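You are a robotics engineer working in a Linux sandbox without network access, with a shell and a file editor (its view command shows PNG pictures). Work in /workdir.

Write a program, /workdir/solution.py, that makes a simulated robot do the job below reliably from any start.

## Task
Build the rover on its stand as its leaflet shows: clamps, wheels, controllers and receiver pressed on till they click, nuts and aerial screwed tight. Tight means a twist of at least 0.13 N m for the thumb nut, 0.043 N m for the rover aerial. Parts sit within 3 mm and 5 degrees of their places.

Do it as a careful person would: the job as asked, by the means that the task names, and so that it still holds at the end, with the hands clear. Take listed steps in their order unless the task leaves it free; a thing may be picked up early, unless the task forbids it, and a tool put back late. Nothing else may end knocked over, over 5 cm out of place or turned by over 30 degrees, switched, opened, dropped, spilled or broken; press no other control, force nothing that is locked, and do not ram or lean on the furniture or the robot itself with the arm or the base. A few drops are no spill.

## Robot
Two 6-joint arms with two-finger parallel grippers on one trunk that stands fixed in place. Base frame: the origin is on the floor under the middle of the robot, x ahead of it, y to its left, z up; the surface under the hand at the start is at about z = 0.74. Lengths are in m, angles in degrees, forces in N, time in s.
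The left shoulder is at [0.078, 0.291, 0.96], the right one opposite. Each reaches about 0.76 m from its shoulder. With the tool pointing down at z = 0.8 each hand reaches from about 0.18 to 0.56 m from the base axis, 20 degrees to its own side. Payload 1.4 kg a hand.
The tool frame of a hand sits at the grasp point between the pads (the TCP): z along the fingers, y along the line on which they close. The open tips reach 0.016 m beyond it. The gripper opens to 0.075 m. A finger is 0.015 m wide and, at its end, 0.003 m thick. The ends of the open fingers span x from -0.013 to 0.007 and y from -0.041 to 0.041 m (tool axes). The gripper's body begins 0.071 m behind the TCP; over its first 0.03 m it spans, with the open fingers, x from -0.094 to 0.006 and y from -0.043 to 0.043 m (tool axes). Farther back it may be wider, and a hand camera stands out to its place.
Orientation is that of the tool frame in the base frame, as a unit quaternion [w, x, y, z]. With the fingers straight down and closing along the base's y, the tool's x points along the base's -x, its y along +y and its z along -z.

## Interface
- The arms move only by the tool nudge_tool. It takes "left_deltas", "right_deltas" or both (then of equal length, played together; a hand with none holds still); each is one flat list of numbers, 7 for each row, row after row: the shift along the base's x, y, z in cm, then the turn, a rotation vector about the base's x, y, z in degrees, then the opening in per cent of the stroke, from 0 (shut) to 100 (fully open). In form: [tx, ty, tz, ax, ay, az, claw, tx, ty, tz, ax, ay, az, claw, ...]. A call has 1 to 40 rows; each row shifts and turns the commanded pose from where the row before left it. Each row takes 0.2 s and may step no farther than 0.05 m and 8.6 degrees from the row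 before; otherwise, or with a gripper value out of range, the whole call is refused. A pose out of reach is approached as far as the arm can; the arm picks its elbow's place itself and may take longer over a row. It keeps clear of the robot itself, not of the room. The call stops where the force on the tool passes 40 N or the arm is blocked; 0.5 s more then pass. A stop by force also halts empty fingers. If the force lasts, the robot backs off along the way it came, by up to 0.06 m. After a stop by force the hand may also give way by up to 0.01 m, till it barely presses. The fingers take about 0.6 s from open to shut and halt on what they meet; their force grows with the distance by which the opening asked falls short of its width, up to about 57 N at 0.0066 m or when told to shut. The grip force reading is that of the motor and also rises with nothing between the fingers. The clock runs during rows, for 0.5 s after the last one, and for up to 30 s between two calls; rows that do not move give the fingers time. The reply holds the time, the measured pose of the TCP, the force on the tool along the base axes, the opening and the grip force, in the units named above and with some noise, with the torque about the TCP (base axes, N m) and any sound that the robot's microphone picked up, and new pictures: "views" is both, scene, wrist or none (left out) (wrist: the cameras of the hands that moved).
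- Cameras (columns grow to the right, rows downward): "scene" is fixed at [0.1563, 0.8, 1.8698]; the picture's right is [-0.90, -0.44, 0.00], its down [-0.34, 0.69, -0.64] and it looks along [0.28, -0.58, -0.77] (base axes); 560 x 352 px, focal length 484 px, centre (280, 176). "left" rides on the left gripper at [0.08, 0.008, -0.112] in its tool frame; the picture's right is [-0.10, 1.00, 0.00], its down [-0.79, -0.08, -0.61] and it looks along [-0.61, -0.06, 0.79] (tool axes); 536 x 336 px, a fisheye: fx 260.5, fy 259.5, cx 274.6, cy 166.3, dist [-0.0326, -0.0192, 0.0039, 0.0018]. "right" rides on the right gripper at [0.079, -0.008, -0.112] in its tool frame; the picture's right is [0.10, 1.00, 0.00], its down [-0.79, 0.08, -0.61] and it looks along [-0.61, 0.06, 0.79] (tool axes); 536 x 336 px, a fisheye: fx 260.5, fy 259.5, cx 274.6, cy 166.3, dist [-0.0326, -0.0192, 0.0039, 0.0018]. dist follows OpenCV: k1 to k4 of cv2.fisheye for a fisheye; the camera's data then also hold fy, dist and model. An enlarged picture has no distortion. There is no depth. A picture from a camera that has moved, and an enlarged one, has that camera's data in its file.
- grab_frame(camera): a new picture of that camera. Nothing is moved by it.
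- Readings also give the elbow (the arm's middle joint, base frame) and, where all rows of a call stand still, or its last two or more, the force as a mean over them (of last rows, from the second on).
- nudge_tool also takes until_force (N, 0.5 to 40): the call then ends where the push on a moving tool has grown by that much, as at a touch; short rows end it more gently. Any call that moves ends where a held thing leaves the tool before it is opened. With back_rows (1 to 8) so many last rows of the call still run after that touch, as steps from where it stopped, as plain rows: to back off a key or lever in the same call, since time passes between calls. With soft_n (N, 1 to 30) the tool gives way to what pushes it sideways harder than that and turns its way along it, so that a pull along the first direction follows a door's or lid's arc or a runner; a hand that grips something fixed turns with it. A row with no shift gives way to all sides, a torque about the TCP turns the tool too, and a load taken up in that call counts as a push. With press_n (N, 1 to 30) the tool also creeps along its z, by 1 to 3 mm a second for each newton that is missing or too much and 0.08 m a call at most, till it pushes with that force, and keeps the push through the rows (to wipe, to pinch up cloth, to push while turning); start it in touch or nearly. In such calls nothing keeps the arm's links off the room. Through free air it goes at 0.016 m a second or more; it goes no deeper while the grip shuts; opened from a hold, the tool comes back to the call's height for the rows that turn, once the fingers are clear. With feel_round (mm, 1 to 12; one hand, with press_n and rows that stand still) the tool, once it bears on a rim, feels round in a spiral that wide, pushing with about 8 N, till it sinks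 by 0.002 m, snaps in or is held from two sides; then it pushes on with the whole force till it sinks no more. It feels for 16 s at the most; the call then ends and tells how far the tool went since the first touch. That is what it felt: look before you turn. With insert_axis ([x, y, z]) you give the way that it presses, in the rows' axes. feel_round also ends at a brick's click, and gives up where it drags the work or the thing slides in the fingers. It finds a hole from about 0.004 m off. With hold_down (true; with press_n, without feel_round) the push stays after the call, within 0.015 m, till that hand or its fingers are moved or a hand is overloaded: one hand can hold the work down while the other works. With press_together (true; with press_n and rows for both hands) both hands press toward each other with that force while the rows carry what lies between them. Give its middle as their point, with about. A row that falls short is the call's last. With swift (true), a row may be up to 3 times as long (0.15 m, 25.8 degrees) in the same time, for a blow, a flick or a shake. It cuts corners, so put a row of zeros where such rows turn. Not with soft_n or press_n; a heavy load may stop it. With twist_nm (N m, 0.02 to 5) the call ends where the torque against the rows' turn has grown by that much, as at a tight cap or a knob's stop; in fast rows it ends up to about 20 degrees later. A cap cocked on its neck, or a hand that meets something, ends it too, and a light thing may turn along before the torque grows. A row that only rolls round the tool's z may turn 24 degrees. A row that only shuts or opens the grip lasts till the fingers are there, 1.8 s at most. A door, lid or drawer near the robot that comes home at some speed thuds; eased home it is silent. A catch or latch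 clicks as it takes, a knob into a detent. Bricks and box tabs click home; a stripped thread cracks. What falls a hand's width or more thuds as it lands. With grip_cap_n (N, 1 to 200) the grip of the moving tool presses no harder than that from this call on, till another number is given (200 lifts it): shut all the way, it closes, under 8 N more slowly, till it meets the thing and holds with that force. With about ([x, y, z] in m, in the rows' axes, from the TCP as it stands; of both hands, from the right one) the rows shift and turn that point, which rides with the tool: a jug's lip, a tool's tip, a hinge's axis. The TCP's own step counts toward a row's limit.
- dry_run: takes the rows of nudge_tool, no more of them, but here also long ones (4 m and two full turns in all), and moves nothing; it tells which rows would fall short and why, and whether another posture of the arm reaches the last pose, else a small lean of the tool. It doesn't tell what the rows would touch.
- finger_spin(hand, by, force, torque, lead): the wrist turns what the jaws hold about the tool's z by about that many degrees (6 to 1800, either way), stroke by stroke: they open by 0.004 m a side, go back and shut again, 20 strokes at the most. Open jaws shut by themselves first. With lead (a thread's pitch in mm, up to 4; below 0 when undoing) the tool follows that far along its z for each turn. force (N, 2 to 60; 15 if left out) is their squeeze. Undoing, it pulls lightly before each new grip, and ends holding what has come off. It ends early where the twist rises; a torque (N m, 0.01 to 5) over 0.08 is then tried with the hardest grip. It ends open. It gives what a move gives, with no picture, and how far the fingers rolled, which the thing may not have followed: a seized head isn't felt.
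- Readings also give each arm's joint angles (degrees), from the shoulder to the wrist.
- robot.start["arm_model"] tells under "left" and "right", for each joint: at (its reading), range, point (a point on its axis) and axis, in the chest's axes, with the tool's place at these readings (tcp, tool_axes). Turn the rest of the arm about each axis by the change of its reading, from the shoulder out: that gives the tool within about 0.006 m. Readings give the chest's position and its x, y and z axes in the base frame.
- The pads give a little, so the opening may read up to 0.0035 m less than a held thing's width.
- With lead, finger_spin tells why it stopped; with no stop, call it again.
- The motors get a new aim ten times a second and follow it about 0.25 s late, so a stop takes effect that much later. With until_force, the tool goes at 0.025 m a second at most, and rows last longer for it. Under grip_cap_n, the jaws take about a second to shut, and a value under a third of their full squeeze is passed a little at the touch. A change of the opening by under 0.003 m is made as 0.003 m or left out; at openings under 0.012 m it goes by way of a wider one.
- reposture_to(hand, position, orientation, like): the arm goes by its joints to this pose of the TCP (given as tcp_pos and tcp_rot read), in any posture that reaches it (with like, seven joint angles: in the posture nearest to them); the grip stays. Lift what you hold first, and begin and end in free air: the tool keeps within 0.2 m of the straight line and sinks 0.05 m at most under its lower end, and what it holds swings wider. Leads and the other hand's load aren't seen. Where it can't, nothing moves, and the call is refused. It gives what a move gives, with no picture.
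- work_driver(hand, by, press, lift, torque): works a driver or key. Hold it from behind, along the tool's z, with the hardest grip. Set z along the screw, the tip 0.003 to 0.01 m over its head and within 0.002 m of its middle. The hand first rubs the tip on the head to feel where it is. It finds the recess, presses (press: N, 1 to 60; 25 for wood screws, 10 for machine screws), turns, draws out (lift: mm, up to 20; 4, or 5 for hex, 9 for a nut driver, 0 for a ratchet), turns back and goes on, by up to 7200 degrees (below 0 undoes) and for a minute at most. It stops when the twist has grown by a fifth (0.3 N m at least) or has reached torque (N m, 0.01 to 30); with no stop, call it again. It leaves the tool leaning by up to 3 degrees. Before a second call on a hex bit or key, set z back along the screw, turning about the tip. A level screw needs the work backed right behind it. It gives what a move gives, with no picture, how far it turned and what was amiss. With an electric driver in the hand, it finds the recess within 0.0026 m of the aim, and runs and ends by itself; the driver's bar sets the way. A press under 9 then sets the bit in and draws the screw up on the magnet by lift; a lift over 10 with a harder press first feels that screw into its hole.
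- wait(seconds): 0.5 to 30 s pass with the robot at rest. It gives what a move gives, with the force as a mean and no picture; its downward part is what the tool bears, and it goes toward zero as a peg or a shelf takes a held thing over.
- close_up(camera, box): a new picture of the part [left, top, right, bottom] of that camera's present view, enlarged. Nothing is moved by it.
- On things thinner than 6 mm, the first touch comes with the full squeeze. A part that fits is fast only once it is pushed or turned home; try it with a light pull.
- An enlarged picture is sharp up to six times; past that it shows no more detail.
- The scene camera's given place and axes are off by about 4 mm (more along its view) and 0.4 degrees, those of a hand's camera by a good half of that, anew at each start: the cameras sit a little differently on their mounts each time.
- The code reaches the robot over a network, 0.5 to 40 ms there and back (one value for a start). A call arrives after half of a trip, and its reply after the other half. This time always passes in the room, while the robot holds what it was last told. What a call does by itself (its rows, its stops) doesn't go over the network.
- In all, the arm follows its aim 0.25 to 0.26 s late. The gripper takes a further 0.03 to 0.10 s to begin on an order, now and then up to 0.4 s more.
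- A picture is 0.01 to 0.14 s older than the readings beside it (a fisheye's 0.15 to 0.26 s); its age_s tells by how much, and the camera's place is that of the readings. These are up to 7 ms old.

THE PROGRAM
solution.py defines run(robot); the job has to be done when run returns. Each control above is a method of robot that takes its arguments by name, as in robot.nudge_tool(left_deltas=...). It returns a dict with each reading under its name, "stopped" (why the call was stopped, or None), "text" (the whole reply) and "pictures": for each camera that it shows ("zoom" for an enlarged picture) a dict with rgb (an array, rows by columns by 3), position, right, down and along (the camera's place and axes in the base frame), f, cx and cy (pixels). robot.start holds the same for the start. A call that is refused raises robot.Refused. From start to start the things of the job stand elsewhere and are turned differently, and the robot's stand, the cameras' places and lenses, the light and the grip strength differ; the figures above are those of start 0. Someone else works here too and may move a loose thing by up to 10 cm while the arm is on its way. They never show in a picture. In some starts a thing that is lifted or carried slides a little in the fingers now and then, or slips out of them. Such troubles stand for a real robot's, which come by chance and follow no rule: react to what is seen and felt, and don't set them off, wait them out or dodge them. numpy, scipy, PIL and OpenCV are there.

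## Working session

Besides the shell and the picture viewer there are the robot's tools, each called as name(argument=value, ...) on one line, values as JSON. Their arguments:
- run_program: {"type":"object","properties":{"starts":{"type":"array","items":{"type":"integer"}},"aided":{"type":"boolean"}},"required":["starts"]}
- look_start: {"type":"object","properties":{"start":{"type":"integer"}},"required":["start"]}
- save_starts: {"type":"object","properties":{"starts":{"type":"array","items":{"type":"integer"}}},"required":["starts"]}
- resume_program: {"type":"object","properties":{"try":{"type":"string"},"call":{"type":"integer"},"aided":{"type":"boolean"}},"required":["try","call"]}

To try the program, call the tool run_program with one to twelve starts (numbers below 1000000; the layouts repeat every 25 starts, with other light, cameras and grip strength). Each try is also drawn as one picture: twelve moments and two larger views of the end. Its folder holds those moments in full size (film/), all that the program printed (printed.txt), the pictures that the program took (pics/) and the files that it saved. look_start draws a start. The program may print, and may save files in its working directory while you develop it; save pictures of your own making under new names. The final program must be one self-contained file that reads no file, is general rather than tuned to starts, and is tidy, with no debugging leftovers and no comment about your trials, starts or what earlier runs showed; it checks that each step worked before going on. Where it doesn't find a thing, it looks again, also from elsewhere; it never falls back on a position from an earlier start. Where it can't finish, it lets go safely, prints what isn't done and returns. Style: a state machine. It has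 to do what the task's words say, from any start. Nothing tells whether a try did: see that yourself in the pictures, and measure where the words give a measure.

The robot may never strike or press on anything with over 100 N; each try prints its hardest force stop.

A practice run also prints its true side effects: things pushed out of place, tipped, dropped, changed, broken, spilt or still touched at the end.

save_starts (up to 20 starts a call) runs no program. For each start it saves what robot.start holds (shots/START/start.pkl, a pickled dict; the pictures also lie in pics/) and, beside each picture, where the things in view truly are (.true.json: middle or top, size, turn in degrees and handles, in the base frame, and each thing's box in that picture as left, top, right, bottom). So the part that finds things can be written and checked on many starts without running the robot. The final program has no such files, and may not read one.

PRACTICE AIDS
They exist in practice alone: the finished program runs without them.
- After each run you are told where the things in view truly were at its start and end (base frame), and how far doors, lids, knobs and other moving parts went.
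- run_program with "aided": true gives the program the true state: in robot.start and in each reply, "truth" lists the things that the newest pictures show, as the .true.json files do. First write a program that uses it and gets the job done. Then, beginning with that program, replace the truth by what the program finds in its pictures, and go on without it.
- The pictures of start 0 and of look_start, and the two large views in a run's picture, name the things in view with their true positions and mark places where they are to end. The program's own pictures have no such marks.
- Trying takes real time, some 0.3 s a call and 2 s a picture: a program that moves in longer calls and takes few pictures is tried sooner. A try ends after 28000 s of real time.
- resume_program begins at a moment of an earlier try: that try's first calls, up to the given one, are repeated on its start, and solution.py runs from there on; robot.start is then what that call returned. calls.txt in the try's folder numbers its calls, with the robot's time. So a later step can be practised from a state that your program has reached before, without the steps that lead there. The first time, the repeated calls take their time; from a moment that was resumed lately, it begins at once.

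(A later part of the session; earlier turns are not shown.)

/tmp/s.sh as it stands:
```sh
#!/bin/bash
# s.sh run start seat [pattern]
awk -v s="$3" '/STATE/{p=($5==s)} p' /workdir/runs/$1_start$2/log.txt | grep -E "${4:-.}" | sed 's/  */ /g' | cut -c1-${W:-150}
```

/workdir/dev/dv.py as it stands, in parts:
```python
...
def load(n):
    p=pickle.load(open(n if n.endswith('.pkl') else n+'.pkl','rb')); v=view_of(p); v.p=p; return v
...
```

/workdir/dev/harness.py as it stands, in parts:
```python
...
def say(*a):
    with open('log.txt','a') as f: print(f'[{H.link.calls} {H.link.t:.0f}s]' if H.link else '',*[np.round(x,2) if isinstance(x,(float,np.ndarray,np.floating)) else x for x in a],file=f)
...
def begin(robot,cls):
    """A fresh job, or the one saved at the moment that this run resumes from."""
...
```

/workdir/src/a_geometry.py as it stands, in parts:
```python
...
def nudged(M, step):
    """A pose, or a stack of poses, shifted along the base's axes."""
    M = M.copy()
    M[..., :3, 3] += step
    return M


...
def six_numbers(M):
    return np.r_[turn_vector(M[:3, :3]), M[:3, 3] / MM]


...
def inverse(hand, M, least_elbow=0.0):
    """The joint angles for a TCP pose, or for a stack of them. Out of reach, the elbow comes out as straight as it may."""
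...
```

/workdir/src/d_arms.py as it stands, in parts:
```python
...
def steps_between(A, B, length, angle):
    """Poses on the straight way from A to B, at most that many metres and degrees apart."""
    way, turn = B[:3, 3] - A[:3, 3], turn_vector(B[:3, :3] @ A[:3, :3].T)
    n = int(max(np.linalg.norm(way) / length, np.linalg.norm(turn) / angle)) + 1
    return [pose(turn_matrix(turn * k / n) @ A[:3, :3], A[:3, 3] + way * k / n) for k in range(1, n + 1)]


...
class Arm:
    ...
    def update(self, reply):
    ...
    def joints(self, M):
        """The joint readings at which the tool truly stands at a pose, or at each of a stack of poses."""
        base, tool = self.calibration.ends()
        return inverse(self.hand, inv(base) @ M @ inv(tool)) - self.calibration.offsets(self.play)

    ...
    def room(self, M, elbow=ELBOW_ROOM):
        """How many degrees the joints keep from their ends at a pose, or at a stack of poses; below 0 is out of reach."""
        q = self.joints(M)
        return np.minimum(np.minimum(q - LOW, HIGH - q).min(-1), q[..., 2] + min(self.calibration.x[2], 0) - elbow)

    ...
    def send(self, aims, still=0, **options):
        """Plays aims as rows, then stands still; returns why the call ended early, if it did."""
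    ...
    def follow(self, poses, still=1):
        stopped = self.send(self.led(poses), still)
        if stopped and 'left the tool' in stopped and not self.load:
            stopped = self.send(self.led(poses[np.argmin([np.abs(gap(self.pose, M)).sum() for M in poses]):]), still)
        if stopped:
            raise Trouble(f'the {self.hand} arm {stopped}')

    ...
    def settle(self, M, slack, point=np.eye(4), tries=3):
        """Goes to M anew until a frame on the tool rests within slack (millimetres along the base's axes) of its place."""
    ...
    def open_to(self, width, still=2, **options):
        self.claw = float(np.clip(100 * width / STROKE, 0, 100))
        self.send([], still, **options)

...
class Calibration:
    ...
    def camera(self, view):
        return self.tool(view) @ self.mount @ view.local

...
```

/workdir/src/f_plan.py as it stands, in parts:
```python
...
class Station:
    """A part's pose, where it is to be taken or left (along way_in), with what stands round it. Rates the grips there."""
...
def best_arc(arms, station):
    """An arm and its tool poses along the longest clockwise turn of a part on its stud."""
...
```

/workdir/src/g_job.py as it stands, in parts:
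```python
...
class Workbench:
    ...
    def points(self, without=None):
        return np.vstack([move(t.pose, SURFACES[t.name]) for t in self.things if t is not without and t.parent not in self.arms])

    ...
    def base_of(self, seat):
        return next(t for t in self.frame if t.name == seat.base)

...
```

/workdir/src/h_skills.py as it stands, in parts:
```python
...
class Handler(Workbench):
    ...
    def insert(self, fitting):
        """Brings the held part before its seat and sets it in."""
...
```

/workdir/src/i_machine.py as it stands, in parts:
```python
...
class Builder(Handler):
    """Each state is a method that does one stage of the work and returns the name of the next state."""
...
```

View /tmp/a.png

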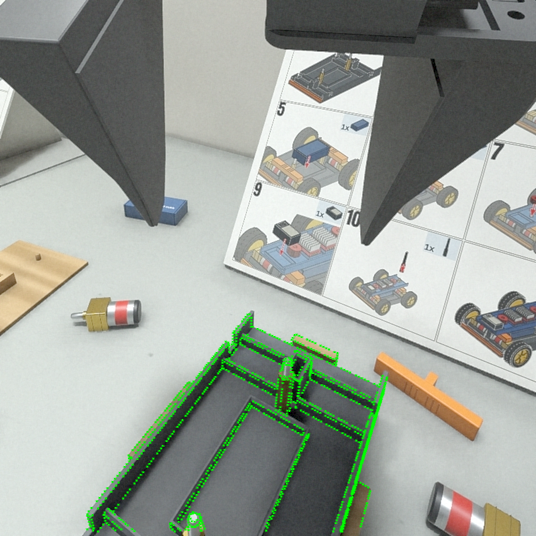

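```bash
cd /workdir; W=200 /tmp/s.sh 025 35 12 | sed -n 1,75p
```

```text
[156 295s] STATE plan 12 nut
[156 295s] ROUTE right 19.6 0.31 [ 584.18 -302.87 739.93]
[156 295s] STATE inspect 12 nut
[158 299s] see motor found 0.78 sure 0.76 surprise 0.2 moved [-0.1 -0.14 1.61 -0.75 0.14 0.29]
[158 299s] see motor found 0.83 sure 0.72 surprise 0.5 moved [ 0.13 -0.06 1.14 -2.36 -0.01 -0.19]
[158 299s] see clamp found 0.94 sure 0.85 surprise 4.7 moved [-0.72 -0.15 -0.1 -2.46 0.32 -0.98]
[158 299s] see clamp found 0.95 sure 0.87 surprise 5.8 moved [-1.61 -1.29 0.35 1.65 0.73 -1.04]
[158 299s] see nut found 0.76 sure 0.7 surprise 5.3 moved [-0.2 0.63 6.22 -1.15 3.27 0.49]
[158 299s] STATE plan 12 nut
[158 299s] ROUTE right 19.6 0.31 [ 583.03 -299.6 740.49]
[158 299s] STATE take 12 nut
[161 303s] see nut found 0.92 sure 0.84 surprise 2.6 moved [-0.04 0.4 -1.11 -0.6 -0.94 0.78]
[163 307s] grip 18.6 for 19.6 [-0. -0.13 0.22 2.09 0.98 1.67]
[166 310s] see nut found 0.73 sure 0.66 surprise 0.3 moved [-0.01 -0.05 0. -0.22 -0.15 -0.37]
[166 310s] STATE fit 12 nut
[168 314s] see nut found 0.75 sure 0.66 surprise 4.1 moved [-0.39 0.21 0.07 1.18 1. -0.35]
[168 314s] see chassis found 0.69 sure 0.0 surprise 13.7 moved [ 0.11 -0.02 0.02 2.36 -0.7 0.74]
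[168 314s] see deck found 0.75 sure 0.69 surprise 1.5 moved [-0. 0.08 0.01 0.04 -0.29 0.2 ]
[168 314s] aim 33.01 [-1.82 -2.42 0. ] room 27.99 5.53
[170 317s] see nut found 0.75 sure 0.67 surprise 1.2 moved [ 0.24 -0.23 -0.12 -0.57 -0.6 0.34]
[170 317s] see chassis found 0.67 sure 0.0 surprise 10.2 moved [ 0.02 -0.03 -0.27 1.08 -2.25 1.11]
[170 317s] see deck found 0.7 sure 0.61 surprise 0.2 moved [ 0.01 -0.01 -0.09 -0.11 0. 0.04]
[170 317s] aim 10.7 [-0.29 -0.18 0. ] room 28.02 5.59
[175 323s] advance 1.55 [-0.35 -0.33 0. ]
[176 324s] advance 0.07 [-0.55 -0.03 0. ]
[179 326s] see nut found 0.77 sure 0.63 surprise 0.1 moved [-0.16 0.09 -0.02 0.24 0.21 -0. ]
[179 326s] see chassis found 0.7 sure 0.0 surprise 7.7 moved [ 0.06 0.01 -0.24 -0.2 -1.97 0.51]
[179 326s] see deck found 0.72 sure 0.62 surprise 0.4 moved [-0.01 -0.02 -0.12 -0.13 -0.06 0.08]
[179 326s] aim 0.4 [0.15 0.08 0. ] room 29.17 6.6
[183 334s] STATE check 12 nut
[184 334s] see chassis found 0.66 sure 0.0 surprise 11.8 moved [ 0.2 -0.14 -0.37 0.59 -0.3 0.47]
[184 334s] see deck found 0.76 sure 0.74 surprise 2.9 moved [-0.01 -0.13 -0.3 -0.24 0.1 0.22]
[184 334s] see nut found 0.8 sure 0.6 surprise 1.4 moved [-0.18 0.68 -0.21 -0.25 0.22 2.5 ]
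[184 334s] see nut found 0.77 sure 0.57 surprise 2.2 moved [-0.29 0.55 -0.92 -1.06 1.82 0.09]
[184 334s] see nut found 0.78 sure 0.58 surprise 0.4 moved [-0.34 0.59 -3.8 -1.17 1.79 0.16]
[184 334s] MISFIT nut [-0.24 0.22 5.29] 0.7 0.6
[184 334s] STATE fasten 12 nut
[186 340s] see chassis found 0.66 sure 0.0 surprise 4.8 moved [0.13 0.42 0.14 6.19 1.07 1.19]
[186 340s] see deck found 0.7 sure 0.61 surprise 1.9 moved [ 0.02 -0.04 -0.18 0.22 -0.34 0.16]
[187 344s] ARC right 8 50.05 4.6
[189 349s] stroke grip 10 w 18.9 at [2.74 0.54 1.11] end 14 15 [-1.34 2.24 0.28 -8.09 -2.79 -5.16] T [-0.01 0.16 0.05] None
[191 353s] left 1965.0
[194 357s] stroke grip 10 w 0.0 at [4.99 1.05 9.1 ] end 0 15 [ 0.44 -1.24 0.01 4.99 1.05 9.1 ] T [-0.03 -0.01 -0.03] None
[196 359s] left 1950.0
[199 364s] stroke grip 10 w 18.6 at [0.96 0.11 2.32] end 14 15 [ -2.7 3.63 0.35 -12.99 -5.46 -11.96] T [ 0.07 -0.01 0.04] None
[201 368s] left 1845.0
[204 372s] stroke grip 10 w 0.0 at [5.4 1.81 9.53] end 0 15 [ 0.55 -1.04 0.04 5.4 1.81 9.53] T [-0.02 0.01 -0.01] None
[206 374s] left 1830.0
[210 380s] stroke grip 10 w 18.9 at [-0.13 -1.18 -3.28] end 14 15 [ -1.84 2.9 0.6 -11.04 -2.23 -9.4 ] T [0.11 0.08 0.07] None
[212 384s] left 1725.0
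[215 388s] stroke grip 10 w 0.0 at [ 5.93 -0.36 8.89] end 0 15 [ 0.37 -0.84 0.05 5.93 -0.36 8.89] T [-0.02 -0.07 0.03] None
[217 390s] left 1710.0
[220 395s] stroke grip 10 w 18.9 at [ 2.2 -0.35 1.02] end 14 15 [ -1.93 2.97 0.82 -11.11 -0.98 -6.5 ] T [0.01 0.08 0.03] None
[222 400s] left 1605.0
[225 404s] stroke grip 10 w 0.0 at [4.94 1. 9.07] end 0 15 [ 0.04 -1.23 0. 4.94 1. 9.07] T [ 0.04 -0.05 -0.02] None
[227 406s] left 1590.0
[231 412s] stroke grip 10 w 18.6 at [-0.51 0.37 0.23] end 14 15 [ -1.94 2.93 0.3 -11.81 -4.77 -9.95] T [ 0.05 -0.08 -0.07] None
[233 417s] left 1485.0
[235 420s] stroke grip 10 w 0.0 at [7.83 0.46 6.02] end 0 15 [ 0.2 -0.71 0.05 7.83 0.46 6.02] T [-0.08 0.05 0. ] None
[237 421s] left 1470.0
[241 428s] stroke grip 10 w 19.2 at [-1.66 -0.52 -4.17] end 14 15 [ -1.7 3.08 0.39 -11.81 -4.39 -13.24] T [ 0.11 -0.06 0.02] None
[243 432s] left 1365.0
[246 436s] stroke grip 10 w 0.0 at [ 7.56 2.18 12.71] end 0 15 [ 0.84 -2.22 0.25 7.56 2.18 12.71] T [ 0.1 -0.08 0.01] None
[248 438s] left 1350.0
[251 445s] stroke grip 10 w 23.7 at [-3.71 -2.9 -6.7 ] end 0 15 [ 0.01 0.58 0.05 -3.71 -2.9 -6.7 ] T [0. 0.06 0.06] None
[253 446s] left 1335.0
[257 453s] stroke grip 10 w 18.9 at [0.06 1.4 0.36] end 14 15 [ -2.02 3.47 0.73 -12.33 -4.16 -12.09] T [ 0.06 -0.01 0.09] None
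[259 458s] left 1230.0
[262 461s] stroke grip 10 w 0.0 at [5.75 1.44 9.39] end 0 15 [ 0.38 -1.13 0.31 5.75 1.44 9.39] T [-0.05 0. 0. ] None
[264 463s] left 1215.0
[267 470s] stroke grip 10 w 24.0 at [-4.85 -2.23 -7.24] end 0 15 [-0.18 0.41 -0.24 -4.85 -2.23 -7.24] T [ 0. -0.04 0.04] None
[269 472s] left 1200.0
[273 478s] stroke grip 10 w 19.2 at [ 0.42 -0.83 -2.26] end 14 15 [ -1.87 3.58 1.05 -13.43 -2.21 -13.92] T [0.12 0.01 0.1 ] None
[275 482s] left 1095.0
[278 487s] stroke grip 10 w 0.0 at [ 5.99 2.2 11.36] end 0 15 [ 0.46 -1.36 0.17 5.99 2.2 11.36] T [ 0.01 -0.08 -0.03] None
```

```bash
cd /workdir; cat > /tmp/t35c.py <<'E'
import sys; sys.path.insert(0,'/workdir/dev')
from harness import *
from i_machine import *
np.set_printoptions(precision=1,suppress=True,linewidth=160)
job=pickle.load(open(sorted(glob.glob('/workdir/runs/025_start35/ck/0184_fasten*'))[0],'rb'))
seat=job.seat; base=job.base_of(seat).pose
arm,tools=best_arc(job.arms,Station(seat.name,base@seat.home,job.points(seat.thing),UP))
print(arm.hand,arm.calibration.x)
for T in tools: print(arm.joints(T), T[:3,3]/MM, arm.room(T), T[:3,2]*100)
for s in arm.calibration.sights:
    miss=six_numbers(inv(s.frame)@arm.calibration.camera(s)@s.pose)
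    print(s.q,np.round(miss,2))
E
python /tmp/t35c.py; W=200 /tmp/s.sh 025 35 13 | grep -E "ARC|stroke|see chassis" | head -12
```

```text
right [  0.4   0.6  -0.2  -6.5   1.7  -2.9  -0.4  -0.4   0.  -26.8  -1.1   6.3   0.   -0.1  -0.    0.4   0.5  -2.4]
[ 12.5  66.8  44.6  45.7  45.2 -47.6] [593.1 -85.8 829.1] 14.418665881070943 [ 19.6  74.1 -64.3]
[ 14.2  56.7  66.3  23.3  54.8 -30.1] [591.1 -85.  829.1] 36.08876238440634 [ 38.1  66.5 -64.3]
[ 16.6  51.8  77.   10.9  66.8 -15.8] [589.4 -83.6 829.1] 46.80455348240693 [ 54.   54.3 -64.3]
[19.5 49.6 81.9  5.1 80.2 -3.4] [588.  -81.9 829.1] 51.76450062406586 [ 66.2  38.5 -64.3]
[22.7 49.4 82.3  4.8 94.   8.3] [587.2 -79.9 829.1] 52.089900378453734 [ 73.9  20.1 -64.3]
[ 25.7  51.2  78.   10.  107.5  20.5] [586.9 -77.7 829.1] 47.829455368142035 [ 76.6   0.2 -64.3]
[ 28.2  55.6  68.2  21.6 119.7  34.5] [587.1 -75.5 829.1] 38.0616091357268 [ 74.1 -19.6 -64.3]
[ 30.   64.6  48.9  42.2 129.6  51.5] [588.  -73.5 829.1] 18.768403045570828 [ 66.5 -38.1 -64.3]
[24.8 38.9 75.5 40.8 90.2  0.2] [-0.6 -3.6 -0.3  1.3  0.2  0.6]
[18.6 36.2 85.6 36.8 87.9 67.3] [-0.1  0.   0.1 -0.6  1.  -0.7]
[ 2.7 53.7 63.1 49.9 43.3  7.5] [-0.1  0.1  0.2 -0.1  0.8  0. ]
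[ 21.6  23.9 126.2 -19.6  85.3   2.3] [-0.1 -0.   0.  -0.   0.8 -0.3]
[ 22.1   8.4 109.8  27.7  86.8   1.4] [-0.1  0.1  0.  -0.  -0.2  0.2]
[ 43.4  51.8  65.2  48.  132.1  -5.1] [-0.1  0.1  0.  -1.5  0.2  0.3]
[ 28.1  39.2  79.   43.   89.7 -63.2] [-0.1  0.2  0.1 -0.7  0.3  0. ]
[ 25.6  50.2  71.5  33.1 102.6  24.7] [-0.  -0.   0.2 -1.3  3.  -0.1]
[ 25.8  52.5  73.3  29.1 102.1  25. ] [ 0.   0.   0.1 -1.5  1.5 -0.4]
[ 26.   53.2  74.2  26.1 102.9  25. ] [-0.1  0.   0.  -0.1 -0.1 -0.5]
[ 26.   49.   71.4  33.3 102.8  25.1] [ 0.1 -0.1  0.1  0.4  0.   0.1]
[ 25.7  47.3  67.3  39.4 101.7  24.4] [ 0.1 -0.  -0.2  1.6 -2.4  0. ]
[ 25.2  49.6  70.1  34.5 101.7  24.6] [-0.   0.   0.   0.6 -0.4 -0.1]
[ 25.4  51.8  69.9  32.4 101.8  24.8] [-0.   0.1  0.   0.2 -0.6 -0.1]
[ 25.5  47.6  66.5  40.  102.   24.9] [ 0.1  0.   0.   0.4 -0.2  0. ]
[ 17.7  55.6  54.3  39.6  71.2 -17.9] [ 0.1  0.   0.1  1.9 -0.3  0.5]
[ 17.7  57.   56.9  35.4  70.7 -17.9] [-0.   0.  -0.2  0.8 -1.8  0.9]
[ 17.6  57.5  58.4  33.5  70.8 -18. ] [ 0.   0.  -0.2 -0.3 -1.7  0.4]
[ 24.1  54.2  54.2  40.8 103.   22.5] [ 0.2 -0.1 -0.3  0.5 -0.2  0.4]
[1054 1329s] see chassis found 0.65 sure 0.0 surprise 34.9 moved [-0.06 0.07 0.8 0.33 0.52 0.6 ]
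[1056 1333s] see chassis found 0.71 sure 0.0 surprise 3.8 moved [ 0.19 -0.01 1.35 -0.19 -0.6 0.38]
[1065 1343s] see chassis found 0.74 sure 0.0 surprise 2.3 moved [ 0.27 0.09 0.98 -1.15 -0.47 0.27]
[1070 1352s] see chassis found 0.65 sure 0.0 surprise 19.4 moved [ 0.04 0.28 0.38 -0.49 -0.99 0.96]
[1073 1363s] see chassis found 0.62 sure 0.0 surprise 3.5 moved [ 0.43 0.44 0.83 -2.21 0.79 -2.78]
[1074 1367s] ARC right 10 25.42 4.6
[1076 1373s] stroke grip 10 w 18.6 at [-0. 1.03 -3.53] end 18 19 [ 0.03 -0.14 0.08 1.51 0.94 -3.36] T [0.07 0.13 0.04] None
[1081 1385s] stroke grip 10 w 18.9 at [ 1.14 -1.3 1.48] end 18 19 [ 0.82 -0.36 0.05 0.87 0.96 0.46] T [0.02 0.06 0.04] None
[1086 1397s] stroke grip 10 w 18.9 at [ 0.38 -1.06 -1.27] end 18 19 [ 0.59 -0.14 -0.13 1.24 0.26 -1.74] T [ 0.05 -0.04 0.07] None
[1090 1408s] stroke grip 10 w 18.9 at [ 0.88 -0.22 -0.68] end 18 19 [ 0.45 -0.31 0.13 1.32 0.06 -1.38] T [0.02 0.01 0.08] None
[1094 1418s] stroke grip 10 w 18.9 at [ 0.73 0.58 -0.33] end 18 19 [ 0.43 -0.44 -0.02 1.81 0.48 -0.31] T [0.03 0.16 0.08] None
[1099 1430s] stroke grip 10 w 19.2 at [ 0.39 -1.93 -0.95] end 18 19 [ 0.29 -0.49 0.07 0.08 2.15 -1.23] T [0.01 0.03 0.11] None
```

```bash
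cd /workdir; for d in runs/025_start* runs/024_start* runs/023_start*; do [ -f $d/log.txt ] && grep -q ARC $d/log.txt && { echo $d $(grep -m1 "found chassis" $d/log.txt | cut -c20-60); awk '/ARC/{print; n=0} /stroke/{n++; if(n==2||n==3) print}' $d/log.txt | sed 's/  */ /g' | cut -c1-130; }; done 2>/dev/null | head -70
```

```text
runs/025_start25 assis [595.84 -71.37 772.02] 0.75
[168 307s] ARC right 8 55.13 4.6
[176 323s] stroke grip 10 w 18.9 at [-0.57 -0.41 -3.97] end 14 15 [ 0.36 0.24 0.1 -0.29 -1.34 -4.72] T [ 0.05 -0.01 0.16] None
[180 333s] stroke grip 10 w 18.8 at [-0.72 0.7 -1.26] end 14 15 [ 0.1 -0.12 -0.11 0.36 -1.1 -2.02] T [0.01 0. 0.11] None
[334 624s] ARC right 10 45.07 4.31
[342 642s] stroke grip 10 w 19.2 at [-0.59 1.66 -0.19] end 18 19 [-0.1 -0.04 0.09 0.51 -0.59 -1.15] T [0.08 0.05 0.12] None
[347 655s] stroke grip 10 w 18.8 at [-0.9 -0.23 -1.13] end 18 19 [ 0.52 0.15 0.42 0.29 -0.82 -1.72] T [-0.02 0.06 0.1 ] None
runs/025_start28 assis [547.15 26.56 772.1 ] 0.68
[166 310s] ARC left 8 54.81 4.6
[174 326s] stroke grip 10 w 18.9 at [-0.51 -0.53 -0.85] end 14 15 [ 0.05 -0.02 -0.39 -1.37 -2.38 -1.73] T [ 0.04 -0.09 0.15] None
[178 336s] stroke grip 10 w 19.0 at [ 1.7 0.92 -0.46] end 14 15 [-0.28 -0.14 -0.2 -0.08 -3.34 -0.56] T [ 0.02 -0.02 0.08] None
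[315 607s] ARC left 11 45.48 4.6
[321 625s] stroke grip 10 w 19.2 at [ 0.94 1.77 -2.44] end 20 21 [ 0.11 -0.24 -0.31 -1.69 -1.64 -3.38] T [-0.02 -0.05 0.02] None
[325 637s] stroke grip 10 w 18.9 at [-0.15 0.72 -1.59] end 20 21 [ 0.25 0.33 -0.35 -1.37 -1.75 -2.68] T [-0.02 -0.02 0.01] None
[672 1203s] ARC left 6 50.09 0.0
[678 1208s] stroke grip 28 w 0.0 at [-0.23 1.43 -3.71] end 0 11 [ 0.27 0.28 0.13 -0.23 1.43 -3.71] T [-0.03 -0.11 0.03] None
[682 1214s] stroke grip 28 w 0.0 at [-0.37 0.59 -1.78] end 0 11 [ 0.07 0.24 -0.01 -0.37 0.59 -1.78] T [ 0. -0.02 0. ] None
runs/025_start30 assis [ 550.89 -194.36 772.76] 0.67
[179 313s] ARC right 9 40.21 4.6
[188 330s] stroke grip 10 w 18.9 at [-0.34 -1.31 1.15] end 16 17 [-0.15 -0.17 0.08 -0.39 -0.74 -0.08] T [0.03 0.03 0.05] None
[192 341s] stroke grip 10 w 18.7 at [-0.13 0.78 -1.41] end 16 17 [ 0.18 -0.24 -0.19 0.74 -2.88 -1.79] T [0. 0.01 0.02] None
[316 592s] ARC right 16 4.94 4.56
[324 617s] stroke grip 10 w 18.7 at [-0. 1.5 -2.13] end 30 31 [ 0.27 -0.02 0.49 -0.49 3.13 -2.22] T [-0.04 -0.11 0.06] None
[328 633s] stroke grip 10 w 19.1 at [ 0.63 0.25 -0.15] end 30 31 [ 0.51 0.21 0.24 -0.08 3.9 -0.93] T [-0.06 -0.08 0.08] None
[524 1003s] ARC right 8 49.78 2.01
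[531 1018s] stroke grip 10 w 12.4 at [ 0.05 -0.72 0.41] end 14 15 [ 0.27 -0.5 0.24 0.42 -0.27 0.38] T [0.06 0.05 0.08] None
[535 1028s] stroke grip 10 w 12.1 at [0.51 1.58 1.55] end 14 15 [ 0.31 -0.4 0.23 1.25 -0.56 1.03] T [ 0.03 -0.01 0.01] None
runs/025_start31 assis [ 546.99 -174.16 772.22] 0.73
[234 389s] ARC right 10 55.09 4.6
[242 407s] stroke grip 10 w 18.8 at [-0.14 -0.71 -0.11] end 18 19 [-0.24 0.16 -0.17 -0.81 -2.01 -1.72] T [ 0.12 -0.05 0.02] None
[247 419s] stroke grip 10 w 19.1 at [ 0.19 -1.24 -1.38] end 18 19 [ 0.41 0.59 0.08 -2.32 0.53 -2.82] T [0.05 0.02 0.1 ] None
[358 660s] ARC right 16 0.15 4.6
[365 684s] stroke grip 10 w 18.8 at [0.54 0.95 0.04] end 30 31 [ 0.34 0.08 0.76 -1.47 3.59 -0.46] T [-0.07 0. 0.03] None
[369 700s] stroke grip 10 w 19.1 at [ 1.29 -0.63 2.18] end 30 31 [ 0.43 0.15 0.19 -0.71 3.58 1.02] T [-0.06 -0.03 0.04] None
runs/025_start35 ssis [551.74 -77.78 773.13] 0.63
[187 344s] ARC right 8 50.05 4.6
[194 357s] stroke grip 10 w 0.0 at [4.99 1.05 9.1 ] end 0 15 [ 0.44 -1.24 0.01 4.99 1.05 9.1 ] T [-0.03 -0.01 -0.03] None
[199 364s] stroke grip 10 w 18.6 at [0.96 0.11 2.32] end 14 15 [ -2.7 3.63 0.35 -12.99 -5.46 -11.96] T [ 0.07 -0.01 0.04] None
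[594 878s] ARC right 8 50.05 0.21
[602 891s] stroke grip 50 w 0.0 at [ 0.12 -1.33 -10.69] end 0 15 [ -0.22 1.28 0.46 0.12 -1.33 -10.69] T [-0.02 0.11 0.04] None
[608 900s] stroke grip 50 w 18.6 at [4.37 1.68 1.2 ] end 8 15 [-0.92 0.9 2.18 -5.81 -0.52 -0.34] T [ 0.06 0.14 -0.08] stopped in r
[620 917s] ARC right 8 50.0 0.66
[628 925s] stroke grip 50 w 0.0 at [-7.05 -0.2 2.09] end 0 15 [ 0.26 3.64 -0.43 -7.05 -0.2 2.09] T [-0.02 0.1 -0.01] None
[633 929s] stroke grip 50 w 0.0 at [-6.89 1.98 4.7 ] end 0 15 [ 0.55 2.15 0.32 -6.89 1.98 4.7 ] T [0.04 0.12 0. ] None
[1025 1286s] ARC right 8 50.0 0.0
[1035 1295s] stroke grip 50 w 18.0 at [ 2.56 -1.87 4.45] end 0 15 [ 0.99 -0.21 -3.46 1.33 -2.19 6.09] T [ 0.09 -0.05 -0.11] stoppe
[1074 1367s] ARC right 10 25.42 4.6
[1081 1385s] stroke grip 10 w 18.9 at [ 1.14 -1.3 1.48] end 18 19 [ 0.82 -0.36 0.05 0.87 0.96 0.46] T [0.02 0.06 0.04] None
[1086 1397s] stroke grip 10 w 18.9 at [ 0.38 -1.06 -1.27] end 18 19 [ 0.59 -0.14 -0.13 1.24 0.26 -1.74] T [ 0.05 -0.04 0.07] None
runs/025_start36 assis [ 550.72 -172.71 772.31] 0.76
[161 271s] ARC right 9 45.23 4.6
[169 287s] stroke grip 10 w 18.9 at [-0.56 -0.89 -1.82] end 16 17 [-0.3 0.35 0.33 -1.03 -2.25 -2.21] T [0.05 0.02 0.02] None
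[175 299s] stroke grip 10 w 18.5 at [-0.02 -1.58 4.1 ] end 16 17 [-0.48 0.33 0.07 0.08 -3.9 2.65] T [0.06 0.02 0.07] None
[307 544s] ARC right 15 10.02 4.6
[314 568s] stroke grip 10 w 18.5 at [-0.83 1.48 -0.49] end 28 29 [-0.4 -0.21 0.27 -0.23 2. -0.71] T [-0.12 -0.04 0.12] None
[318 583s] stroke grip 10 w 18.5 at [-0.58 -0.63 2.82] end 28 29 [-0.16 -0.41 0.62 -1.33 3.66 1.92] T [-0.11 -0.02 0.08] None
[586 1038s] ARC right 7 44.0 3.34
[595 1052s] stroke grip 10 w 12.6 at [-0.49 -0.85 -0.03] end 12 13 [ 0.26 0.22 0.27 -1.42 -0.61 -1.23] T [ 0.04 -0.09 0.05] None
[599 1060s] stroke grip 10 w 12.4 at [ 0.48 0.57 -2.45] end 12 13 [ 0.58 0.35 -0.11 -0.35 -1.19 -3.14] T [ 0.16 -0.09 0.09] None
```

```bash
cd /workdir; cp solution.py /tmp/solution_025.py; cat > solution.py <<'E'
def run(robot):
    r=robot.start
    print(r['text'][:900])
    for i in range(8):
        r=robot.wait(seconds=0.5)
        print(r['t'],r['right_joint angles'],r['right_tcp_pos'],r['right_wrist_force'])
E
```

```text
(no output)
```

resume_program(try="025_start35", call=44)

```text
start 35: the program ran to its end; ended at 116 s after 8 calls; force stops 0; side effects: none; picture: runs/026_start35/film.png
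truly, at the start (base frame, m): gear motor middle [0.348, -0.01, 0.75], turned 67.0 degrees; gear motor middle [0.603, -0.195, 0.75], turned 88.0 degrees; gear motor middle [0.607, 0.101, 0.75], turned 127.0 degrees; gear motor middle [0.513, -0.234, 0.75], turned 62.0 degrees; rover battery middle [0.763, 0.188, 0.749], turned -165.0 degrees; rover deck middle [0.553, -0.531, 0.747], turned -79.0 degrees; rover wheel middle [0.509, 0.178, 0.772], turned 122.0 degrees; rover wheel middle [0.422, -0.379, 0.772], turned 100.0 degrees; rover wheel middle [0.501, 0.23, 0.772], turned 122.0 degrees; rover wheel middle [0.417, -0.43, 0.772], turned 100.0 degrees; motor clamp middle [0.314, 0.199, 0.748], turned -114.0 degrees; thumb nut middle [0.457, 0.331, 0.746], turned 162.0 degrees; motor clamp middle [0.679, -0.154, 0.748], turned -105.0 degrees; thumb nut middle [0.582, -0.295, 0.746], turned 167.0 degrees; motor controller middle [0.387, -0.135, 0.748], turned -58.0 degrees; motor controller middle [0.449, -0.176, 0.748], turned 114.0 degrees
truly, at the end (base frame, m): gear motor middle [0.348, -0.01, 0.75], turned 67.0 degrees; gear motor middle [0.603, -0.195, 0.75], turned 88.0 degrees; gear motor middle [0.607, 0.101, 0.75], turned 127.0 degrees; gear motor middle [0.513, -0.234, 0.75], turned 62.0 degrees; rover battery middle [0.763, 0.188, 0.749], turned -165.0 degrees; rover deck middle [0.553, -0.531, 0.747], turned -79.0 degrees; rover wheel middle [0.509, 0.178, 0.772], turned 122.0 degrees; rover wheel middle [0.422, -0.379, 0.772], turned 100.0 degrees; rover wheel middle [0.501, 0.23, 0.772], turned 122.0 degrees; rover wheel middle [0.417, -0.43, 0.772], turned 100.0 degrees; motor clamp middle [0.314, 0.199, 0.748], turned -114.0 degrees; thumb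 nut middle [0.457, 0.331, 0.746], turned 162.0 degrees; motor clamp middle [0.679, -0.154, 0.748], turned -105.0 degrees; thumb nut middle [0.582, -0.295, 0.746], turned 167.0 degrees; motor controller middle [0.387, -0.135, 0.748], turned -58.0 degrees; motor controller middle [0.449, -0.176, 0.748], turned 114.0 degrees
t: 108.2
left_tcp_pos: [0.1607, 0.2993, 1.0835]
left_tcp_rot: [0.301, 0.002, 0.954, 0.0]
left_wrist_force: [-0.4, 0.0, 0.7]
left_mean force: [0.09, -0.02, 0.63]
left_torque: [-0.01, 0.01, -0.05]
left_grip_width: 0.075
left_finger_force: 0.1
left_joint angles: [1.1, -49.9, 0.0, 109.5, 85.4, 90.6, 0.6]
left_elbow: [-0.1221, 0.303, 1.1299]
right_tcp_pos: [0.5136, -0.102, 0.8705]
right_tcp_rot: [0.049, -0.182, 0.982, 0.033]
right_wrist_force: [4.4, 1.5, -1.9]
right_mean force: [-0.21, -0.04, -0.51]
right_torque: [-0.04, 0.08, 0.01]
right_grip_width: 0.0747
right_finger_force: 0.1
right_joint angles: [22.6, 71.2, 0.0, 16.7, 85.8, 87.5, 1.8]
right_elbow: [0.3092, -0.1962, 1.045]
right joints allow a turn about the tool's z of: [120.0, -120.0]
chest position: [-0.0, -0.0, 0.9598]
chest axes: [[1.0, 0.0, 0.0], [0.0, 1.0, 0.0], [0.0, 0.0, 1.0]]
109.2 [22.7, 68.8, 0.0, 18.5, 84.3, 87.6, 1.8] [0.5177, -0.0998, 0.8827] [4.8, 2.4, -1.2]
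110.2 [22.7, 68.9, 0.0, 17.9, 84.3, 87.6, 1.8] [0.5194, -0.0994, 0.8847] [2.7, 0.8, 0.0]
111.2 [22.7, 68.9, 0.0, 17.9, 84.3, 87.6, 1.8] [0.5193, -0.0995, 0.8846] [4.3, 1.0, 0.8]
112.2 [22.7, 68.9, 0.0, 18.4, 84.3, 87.6, 1.8] [0.518, -0.0998, 0.883] [3.0, 1.5, 0.8]
113.2 [22.7, 68.9, 0.0, 18.4, 84.3, 87.6, 1.8] [0.518, -0.0998, 0.8829] [3.9, 2.2, -0.2]
114.2 [22.7, 68.9, 0.0, 18.4, 84.3, 87.6, 1.8] [0.5179, -0.0998, 0.8829] [2.9, 1.6, -0.1]
115.2 [22.7, 68.9, 0.0, 18.4, 84.3, 87.6, 1.8] [0.5179, -0.0998, 0.8829] [3.2, 1.0, 0.2]
116.2 [22.7, 68.9, 0.0, 18.5, 84.3, 87.6, 1.8] [0.5179, -0.0998, 0.8829] [3.3, 0.6, 0.6]
```

```bash
cd /workdir; echo "025/0184" >> dev/resume.txt; cat > solution.py <<'E'
import sys; sys.path.insert(0,'/workdir/dev')
from harness import *
from i_machine import *
class Stop(Exception): pass
N=[0]
def show(arm,tag,M):
    say('  Q',tag,'aim-q',inverse(arm.hand,arm.aim)-arm.q,'gap',gap(M,arm.pose)[3:],'F',arm.force)
def poll(arm,tag,M):
    show(arm,tag,M)
    for i in range(3):
        arm.update(arm.robot.wait(seconds=0.5)); show(arm,tag+'+',M)
def stroke(self, arm, path, width, grip, **options):
    N[0]+=1
    if N[0]>4: raise Stop()
    if N[0]>2: path=[path[0]]+[M for A,B in zip(path,path[1:]) for M in steps_between(A,B,1,4)]
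    arm.settle(path[0], (1.5, 1.5, 1.8), tries=2); poll(arm,'start',path[0])
    if N[0]%2:
        arm.open_to(0, 1, grip_cap_n=grip)
    arm.send(arm.led([nudged(M, -UP * (2 + grip / 15) * MM) for M in path[1:]]), **options); poll(arm,'end',path[-1])
    arm.open_to(width + 0.008, 1); show(arm,'opened',path[-1])
    arm.follow(path[::-1], 0); poll(arm,'back',path[0])
    return 1,None
def run(robot):
    Builder.stroke=stroke
    try: begin(robot,Builder).run()
    except Stop: pass
E
```

```text
(no output)
```

resume_program(try="025_start35", call=184)

```text
start 35: the program ran to its end; ended at 430 s after 60 calls; force stops 0; side effects: rover deck is still touched; picture: runs/027_start35/film.png
truly, at the start (base frame, m): gear motor middle [0.348, -0.01, 0.75], turned 67.0 degrees; gear motor middle [0.603, -0.195, 0.75], turned 88.0 degrees; gear motor middle [0.607, 0.101, 0.75], turned 127.0 degrees; gear motor middle [0.513, -0.234, 0.75], turned 62.0 degrees; rover battery middle [0.763, 0.188, 0.749], turned -165.0 degrees; rover deck middle [0.553, -0.531, 0.747], turned -79.0 degrees; rover wheel middle [0.509, 0.178, 0.772], turned 122.0 degrees; rover wheel middle [0.422, -0.379, 0.772], turned 100.0 degrees; rover wheel middle [0.501, 0.23, 0.772], turned 122.0 degrees; rover wheel middle [0.417, -0.43, 0.772], turned 100.0 degrees; motor clamp middle [0.314, 0.199, 0.748], turned -114.0 degrees; thumb nut middle [0.457, 0.331, 0.746], turned 162.0 degrees; motor clamp middle [0.679, -0.154, 0.748], turned -105.0 degrees; thumb nut middle [0.582, -0.295, 0.746], turned 167.0 degrees; motor controller middle [0.387, -0.135, 0.748], turned -58.0 degrees; motor controller middle [0.449, -0.176, 0.748], turned 114.0 degrees
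truly, at the end (base frame, m): gear motor middle [0.348, -0.01, 0.75], turned 67.0 degrees; gear motor middle [0.601, -0.194, 0.75], turned 108.0 degrees; gear motor middle [0.607, 0.101, 0.75], turned 127.0 degrees; gear motor middle [0.513, -0.234, 0.75], turned 62.0 degrees; rover battery middle [0.551, -0.074, 0.782], turned 90.0 degrees; rover deck middle [0.552, -0.074, 0.813], turned -89.0 degrees; rover wheel middle [0.509, 0.178, 0.772], turned 122.0 degrees; rover wheel middle [0.422, -0.379, 0.772], turned 100.0 degrees; rover wheel middle [0.501, 0.23, 0.772], turned 122.0 degrees; rover wheel middle [0.417, -0.43, 0.772], turned 100.0 degrees; motor clamp middle [0.314, 0.199, 0.748], turned -114.0 degrees; thumb nut middle [0.457, 0.331, 0.746], turned 162.0 degrees; motor clamp middle [0.624, -0.201, 0.748], turned -115.0 degrees; thumb nut middle [0.594, -0.074, 0.82], turned 19.0 degrees; motor controller middle [0.387, -0.135, 0.748], turned -58.0 degrees; motor controller middle [0.449, -0.176, 0.748], turned 114.0 degrees
```

```bash
cd /workdir; cat runs/027_start35/log.txt | sed 's/  */ /g' | cut -c1-170
```

```text
[184 334s] resumed /workdir/runs/025_start35/ck/0184_fasten.pkl
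[184 334s] STATE fasten 12 nut
[186 338s] see chassis found 0.66 sure 0.0 surprise 4.1 moved [0.09 0.46 0.19 5.45 1.25 1.42]
[186 338s] see deck found 0.7 sure 0.61 surprise 1.1 moved [-0.01 -0.05 -0.13 0.17 -0.24 0.13]
[187 342s] ARC right 8 49.97 4.6
[188 342s] Q start aim-q [ 0.01 -0.01 -0.09 -0.13 -0.15 0.09] gap [ 0.71 -0.37 1.76] F [11.8 1. -1.8]
[189 343s] Q start+ aim-q [ 0.11 -0.01 -0.19 -0.03 -0.15 0.19] gap [ 0.19 -0.56 0.85] F [ 0.5 0.03 -0.67]
[190 344s] Q start+ aim-q [ 0.11 -0.01 -0.19 -0.03 -0.15 0.19] gap [ 0.26 -0.54 0.96] F [-1.92 -0.47 -0.23]
[191 345s] Q start+ aim-q [ 0.11 -0.01 -0.19 -0.03 -0.15 0.19] gap [ 0.3 -0.54 0.96] F [-1.79 -0.23 -0.45]
[193 350s] Q end aim-q [-0.18 1.18 -1.55 -1.59 0.01 0.7 ] gap [-9.62 -2.59 -5.63] F [5.7 3.7 1.4]
[194 351s] Q end+ aim-q [-0.08 1.28 -0.95 -0.99 -0.29 0.7 ] gap [-5.12 -0.77 1.32] F [7.07 5.5 3.44]
[195 352s] Q end+ aim-q [-0.08 1.38 -0.95 -0.99 -0.29 0.7 ] gap [-5.08 -0.79 1.34] F [6.45 5.19 3.05]
[196 353s] Q end+ aim-q [-0.08 1.38 -0.95 -0.89 -0.29 0.7 ] gap [-5. -0.75 1.36] F [6.26 5.21 3.4 ]
[197 354s] Q opened aim-q [-0.08 1.28 -1.05 0.31 -0.19 0.3 ] gap [-1.59 1.95 1.52] F [3.84 2.85 2.07]
[198 358s] Q back aim-q [-0.08 -1.35 1.6 -1.98 -0.29 -0.21] gap [ -4.91 0.58 -10.13] F [-3.9 -0.3 -0.1]
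[199 359s] Q back+ aim-q [-0.08 -1.95 2. -1.28 -0.39 -0.31] gap [ -2.47 1.23 -13.04] F [13.89 2.08 -1.68]
[200 360s] Q back+ aim-q [-0.08 -0.65 0.2 0.72 0.51 -0.11] gap [-0.07 4.06 -6.15] F [14.28 2.66 -0.29]
[201 361s] Q back+ aim-q [-0.08 -0.65 0.3 0.72 0.51 -0.11] gap [ 0.02 3.7 -6.74] F [ 0.61 0.42 -1.28]
[201 361s] left 1965.0
[203 362s] Q start aim-q [ 0.29 1.04 -1.42 0.66 0.38 0.35] gap [-0.22 -2.43 2.11] F [-8.5 -1.4 -0.6]
[204 363s] Q start+ aim-q [ 0.29 0.84 -1.12 0.46 0.38 0.35] gap [-0.03 -1.95 2.03] F [-4.21 -0.85 0.23]
[205 364s] Q start+ aim-q [ 0.29 0.84 -1.12 0.56 0.38 0.35] gap [-0.02 -1.96 2.02] F [-1.97 -0.2 0.15]
[206 365s] Q start+ aim-q [ 0.29 0.84 -1.12 0.56 0.38 0.35] gap [-0.01 -1.96 1.92] F [-1.64 -0.42 0.31]
[207 369s] Q end aim-q [-0.97 0.3 -0.33 -7.55 1.31 1.38] gap [-30.14 -2.86 -14.31] F [-15.7 -7.4 3.3]
[208 370s] Q end+ aim-q [-0.97 0.3 0.77 -7.25 1.31 1.48] gap [-25.12 0.32 -7.4 ] F [1.37 5.36 4.66]
[209 371s] Q end+ aim-q [-0.97 0.3 0.77 -7.25 1.31 1.38] gap [-25.13 0.42 -7.4 ] F [3.41 6.97 5.22]
[210 372s] Q end+ aim-q [-0.97 0.3 0.77 -7.15 1.21 1.38] gap [-25.14 0.4 -7.4 ] F [2.99 6.6 5.03]
[211 373s] Q opened aim-q [-0.97 0.3 0.77 -7.15 1.21 1.38] gap [-25.14 0.4 -7.4 ] F [3.18 6.85 5.3 ]
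[212 376s] Q back aim-q [ 0.09 -0.86 -1.62 -10.74 1.3 -1.73] gap [-50.07 -5.72 -26.02] F [-22.1 -3.4 0.5]
[213 377s] Q back+ aim-q [ 0.09 -1.56 0.48 -10.34 1.3 -1.83] gap [-42.57 -4.04 -22.23] F [ 5.08 -1.58 0.41]
[214 378s] Q back+ aim-q [ 0.09 -0.16 0.78 -6.84 1.8 -1.73] gap [-25.49 1.06 -3.37] F [ 9.01 -0.59 3.65]
[215 379s] Q back+ aim-q [ 0.09 -0.16 0.78 -6.74 1.8 -1.73] gap [-25.38 1.06 -3.37] F [ 8.24 -0.62 4.44]
[215 379s] left 1860.0
[217 381s] Q start aim-q [-0.14 -0.63 0.33 -6.6 1.73 -0.8 ] gap [-22.74 0.03 -4.7 ] F [-13.5 -1.3 1.7]
[218 382s] Q start+ aim-q [-0.14 -0.73 1.33 -6.6 1.83 -0.8 ] gap [-19.8 0.77 -0.88] F [3.56 0.19 2.59]
[219 383s] Q start+ aim-q [-0.14 -0.73 1.23 -6.6 1.83 -0.8 ] gap [-19.88 0.77 -0.88] F [6.09 0.4 2.39]
[220 384s] Q start+ aim-q [-0.14 -0.73 1.23 -6.6 1.83 -0.8 ] gap [-19.78 0.78 -0.86] F [5.85 0.35 2.33]
[222 392s] Q end aim-q [-0.82 0.72 -0.71 -1.63 2.53 0.45] gap [-8.23 8.75 -5.06] F [-9.7 -3.6 1.1]
[223 394s] Q end+ aim-q [-0.52 0.82 -0.11 -0.13 1.93 0.35] gap [-1.15 10.96 1.65] F [2.58 3.29 1.01]
[224 394s] Q end+ aim-q [-0.52 0.82 -0.11 -0.13 1.93 0.35] gap [-1.05 10.96 1.56] F [4.6 4.75 1.42]
[225 396s] Q end+ aim-q [-0.52 0.82 -0.11 -0.13 1.93 0.35] gap [-0.88 10.71 1.57] F [4.66 4.9 1.6 ]
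[226 396s] Q opened aim-q [-0.72 0.92 -0.51 3.07 3.03 0.05] gap [ 7.45 19.11 4.48] F [5.74 5.89 0.53]
[227 403s] Q back aim-q [ 0.03 -0.96 0.87 -2.22 -0.25 0.2 ] gap [-4.52 -1.09 -8.05] F [13.4 2.4 -1.8]
[228 404s] Q back+ aim-q [ 0.03 -1.76 1.57 -1.32 -0.25 0.2 ] gap [ -0.71 -0.24 -11.64] F [14.26 2.61 -1.67]
[229 405s] Q back+ aim-q [ 0.03 -1.26 1.27 -0.32 0.35 0.2 ] gap [ 1.51 1.86 -6.24] F [12.72 2.09 -0.78]
[230 406s] Q back+ aim-q [ 0.03 -1.26 1.27 -0.32 0.35 0.2 ] gap [ 1.51 1.78 -6.23] F [11.42 1.83 -0.82]
[230 406s] left 1755.0
[232 407s] Q start aim-q [ 0.15 1.18 -1.28 0.46 -0.14 0.29] gap [ 0.42 -0.86 5.37] F [-12. -0.8 0.2]
[233 408s] Q start+ aim-q [ 0.15 1.08 -1.08 0.46 -0.14 0.29] gap [ 0.89 -0.85 6.31] F [-13.5 -1.44 -0.29]
[234 409s] Q start+ aim-q [ 0.15 1.08 -0.98 0.46 -0.14 0.29] gap [ 1.04 -0.83 6.42] F [-13.49 -1.56 -0.51]
[235 410s] Q start+ aim-q [ 0.15 1.08 -0.98 0.46 -0.14 0.29] gap [ 1.08 -0.83 6.42] F [-13.09 -1.3 -0.3 ]
[236 416s] Q end aim-q [-1.15 1.27 -0.75 -6.09 1.36 1.74] gap [-25.27 0.36 -6.5 ] F [3.5 8. 4.2]
[237 418s] Q end+ aim-q [-1.15 1.27 -0.75 -6.09 1.36 1.74] gap [-25.27 0.35 -6.9 ] F [-1.75 3.68 4.18]
[238 418s] Q end+ aim-q [-1.15 1.27 -0.75 -6.09 1.36 1.74] gap [-25.26 0.35 -7. ] F [-2.4 3.13 3.95]
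[239 420s] Q end+ aim-q [-1.15 1.27 -0.75 -6.09 1.36 1.74] gap [-25.26 0.35 -7. ] F [-2.28 3.16 4.28]
[240 420s] Q opened aim-q [-1.15 1.27 -0.75 -6.09 1.36 1.74] gap [-25.26 0.35 -7. ] F [-2.08 3.18 4.05]
[241 427s] Q back aim-q [-0.04 -0.72 -1.71 -9.97 1.56 -1.69] gap [-47.83 -4.91 -26.22] F [ 0.2 -1.7 1. ]
[242 428s] Q back+ aim-q [-0.04 -0.02 -0.51 -6.77 2.46 -1.79] gap [-30.67 1.18 -8.84] F [ 8.92 -0.8 2.44]
[243 429s] Q back+ aim-q [-0.04 -0.42 0.79 -6.57 2.66 -1.39] gap [-25.97 2.26 -5.89] F [ 5.85 -0.08 3.55]
[244 430s] Q back+ aim-q [-0.04 -0.42 0.79 -6.57 2.66 -1.39] gap [-26.04 2.42 -5.9 ] F [9.07 0.36 3.45]
[244 430s] left 1650.0
```

```bash
cd /workdir; grep -h "TEXT" runs/02[2-5]_start*/log.txt | sed 's/^\[[0-9]* [0-9]*s\] *//; s/[-0-9.]\+/#/g' | sort | uniq -c | sort -rn | head -12 | cut -c1-220; for s in 25 30; do grep -B7 -A7 -m1 "pop" runs/025_start$s/log.txt | sed 's/  */ /g' | cut -c1-150; echo; done
```

```text
     50 TEXT heard: snap
      2 TEXT heard: pop
[748 1334s] pushed (3,) 1.62 [-1.32 0.87 0. ]
[750 1336s] advance 2.69 [-0.23 -0.4 0. ]
[751 1337s] pushed (3,) -0.87 [-2.98 -1.8 0. ]
[754 1338s] see aerial found 0.95 sure 0.91 surprise 0.0 moved [ 0.05 -0.1 0.06 -0.04 -0. -0.17]
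[754 1338s] see chassis found 0.7 sure 0.0 surprise 1.1 moved [-0.05 -0.03 -0.08 0.34 -0.85 -0.13]
[754 1338s] see deck found 0.84 sure 0.64 surprise 5.9 moved [ 0.1 -0.22 -0. 0.26 -0.62 -0.13]
[754 1338s] aim -0.68 [-2.04 -1.63 0. ] room 41.93 12.92
[755 1342s] TEXT heard: pop
[758 1346s] STATE check 17 aerial
[759 1346s] see chassis found 0.84 sure 0.0 surprise 22.9 moved [ 0.08 0.05 -0.69 0.37 -0.43 0.81]
[759 1346s] see deck found 0.86 sure 0.49 surprise 3.9 moved [-0.06 -0.06 -0.43 0.33 0.3 0.11]
[759 1346s] see aerial found 0.46 sure 0.07 surprise 15.4 moved [ 0.38 0.1 0.08 0.14 -2.14 5.57]
[759 1346s] see aerial found 0.47 sure 0.13 surprise 8.8 moved [ 1.38 0.93 -0.22 -0.39 -4.29 -0.63]
[759 1346s] see aerial found 0.51 sure 0.08 surprise 24.2 moved [ -0.09 9.66 1.9 -10.62 12.63 16.79]
[761 1351s] see chassis found 0.8 sure 0.0 surprise 33.6 moved [ 0.04 0.3 -0.73 0.6 -0.15 0.78]

[511 983s] advance 1.98 [-0.09 -0.09 0. ]
[512 984s] advance 2.2 [0.34 0.02 0. ]
[513 985s] pushed (3,) -1.93 [-2.41 -2.29 0. ]
[516 987s] see aerial found 0.92 sure 0.86 surprise 1.5 moved [ 0.36 -1.47 -0.09 1.25 0.18 -0.38]
[516 987s] see chassis found 0.58 sure 0.0 surprise 2.6 moved [ 0.22 -0.88 0.17 1.68 1.92 -1.16]
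[516 987s] see deck found 0.68 sure 0.64 surprise 0.8 moved [-0.02 -0.03 -0.12 -0.23 -0.12 0.03]
[516 987s] aim -0.85 [-1.27 -1.18 0. ] room 53.81 12.71
[517 990s] TEXT heard: pop
[520 995s] STATE check 17 aerial
[521 995s] see chassis found 0.81 sure 0.0 surprise 37.0 moved [ 0.22 -0.17 -0.85 0.86 0.04 0.22]
[521 995s] see deck found 0.89 sure 0.62 surprise 6.3 moved [-0.05 0.01 -0.6 0.05 0.5 0.16]
[521 995s] see aerial found 0.87 sure 0.85 surprise 6.3 moved [ 0.11 1.09 0.05 1.12 -0.09 -0.28]
[521 995s] MISFIT aerial [ 1.12 -0.06 2.01] 1.1 0.85
[521 995s] STATE fasten 17 aerial
[523 1000s] see chassis found 0.59 sure 0.0 surprise 1.0 moved [-0.04 0.41 -0.29 -0.67 -1.43 1.48]
```

```bash
cd /workdir; for s in 26 27 29 32 33 34; do grep -E "vice|squeezed|MISFIT wheel" runs/025_start$s/log.txt | sed 's/  */ /g' | awk '/MISFIT/{m=$0} /vice/{v=$0} /squeezed/{print m; print v; print}' | sed 's/^\[[0-9]* [0-9]*s\]//' | cut -c1-110 | paste - - - | awk -F'\t' '{split($1,a,"]"); split($2,b,"]"); split($3,c,"]"); print substr(a[1],15), "|", substr(b[1],length(b[1])-17), b[2], "|", c[2]}' | sed 's/\[ *[-0-9. ]*|/|/2' | cut -c1-130; done
```

```text
[-0.44 1.36 0.38 |  -0.72 -0.91 -0.78  37.25 38.2 |  27.1 True
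[-0.53 -1.64 -0.08 | .07 2.75 1.5 11.49  37.01 38.2 |  19.2 False
[-1.11 1.18 -0.35 | 2 -0.67 0.31 -1.88  36.24 37.2 |  26.8 True
[-0.89 -2.08 0.95 | 1 0.1 1.9 1.8 5.26  37.19 38.2 |  21.7 True
[ 0.39 0.59 -2.23 |  -0.52 -0.47 -1.35  36.86 38.4 |  28.0 True
[-1.1 -1.31 0.35 | 0.1 1.16 -0.2 3.37  36.66 37.2 |  22.7 True
[-1.04 1.29 -0.07 | 07 0.15 -0.93 0.06  36.35 37.2 |  27.2 True
[-1.28 -1.14 0.47 | .03 0.4 -0.17 0.74  36.2 37.2 |  26.9 True
[-1.35 1.43 0.23 | 0.2 0.98 1.17 0.96  36.5 37.2 |  27.3 True
[-1.36 -1.49 0.12 | 2 -0.36 -1.03 1.06  36.57 37.2 |  26.7 True
[-0.93 1.29 0.72 | 12 0.14 -0.93 0.6   35.98 37.2 |  27.3 True
[-0.68 -1.5 1.19 | 7 -0.38 0.33 -0.4   36.2 37.2 |  27.3 True
[-0.63 1.28 -0.19 | .07 0.92 0.57 0.36  36.34 37.1 |  26.5 True
[-0.89 -1.14 0.48 | .08 -0.2 0.15 0.16  36.19 37.1 |  26.1 True
[-1.2 1.16 0.35 | .17 1.28 0.94 1.09  35.84 36.7 |  26.9 True
[-0.84 -1.28 0.66 | 04 0.14 0.48 -0.43  39.91 41.0 |  30.8 True
[-0.48 1.28 0.63 | 13 0.56 -0.33 0.57  34.57 35.2 |  24.1 True
[-1.58 -1.98 0.18 | 25 0.13 -1.59 4.46  37.37 38.2 |  22.6 True
[-0.65 1.64 0.42 | . -0.36 -1.43 1.34  36.73 37.7 |  26.8 True
[-0.8 1.09 0.22 | 16 -1.37 1.72 0.95  34.37 35.3 |  23.7 True
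[-0.98 -1.55 -0.13 | .2 1.31 -1.14 3.48  36.91 37.9 |  24.6 True
[-1.59 1.51 0.15 |  -0.57 -0.88 -0.92  36.59 37.5 |  27.2 True
[-1.08 -1.08 0.59 | 13 0.87 -2.23 2.27  35.76 36.3 |  26.3 True
```

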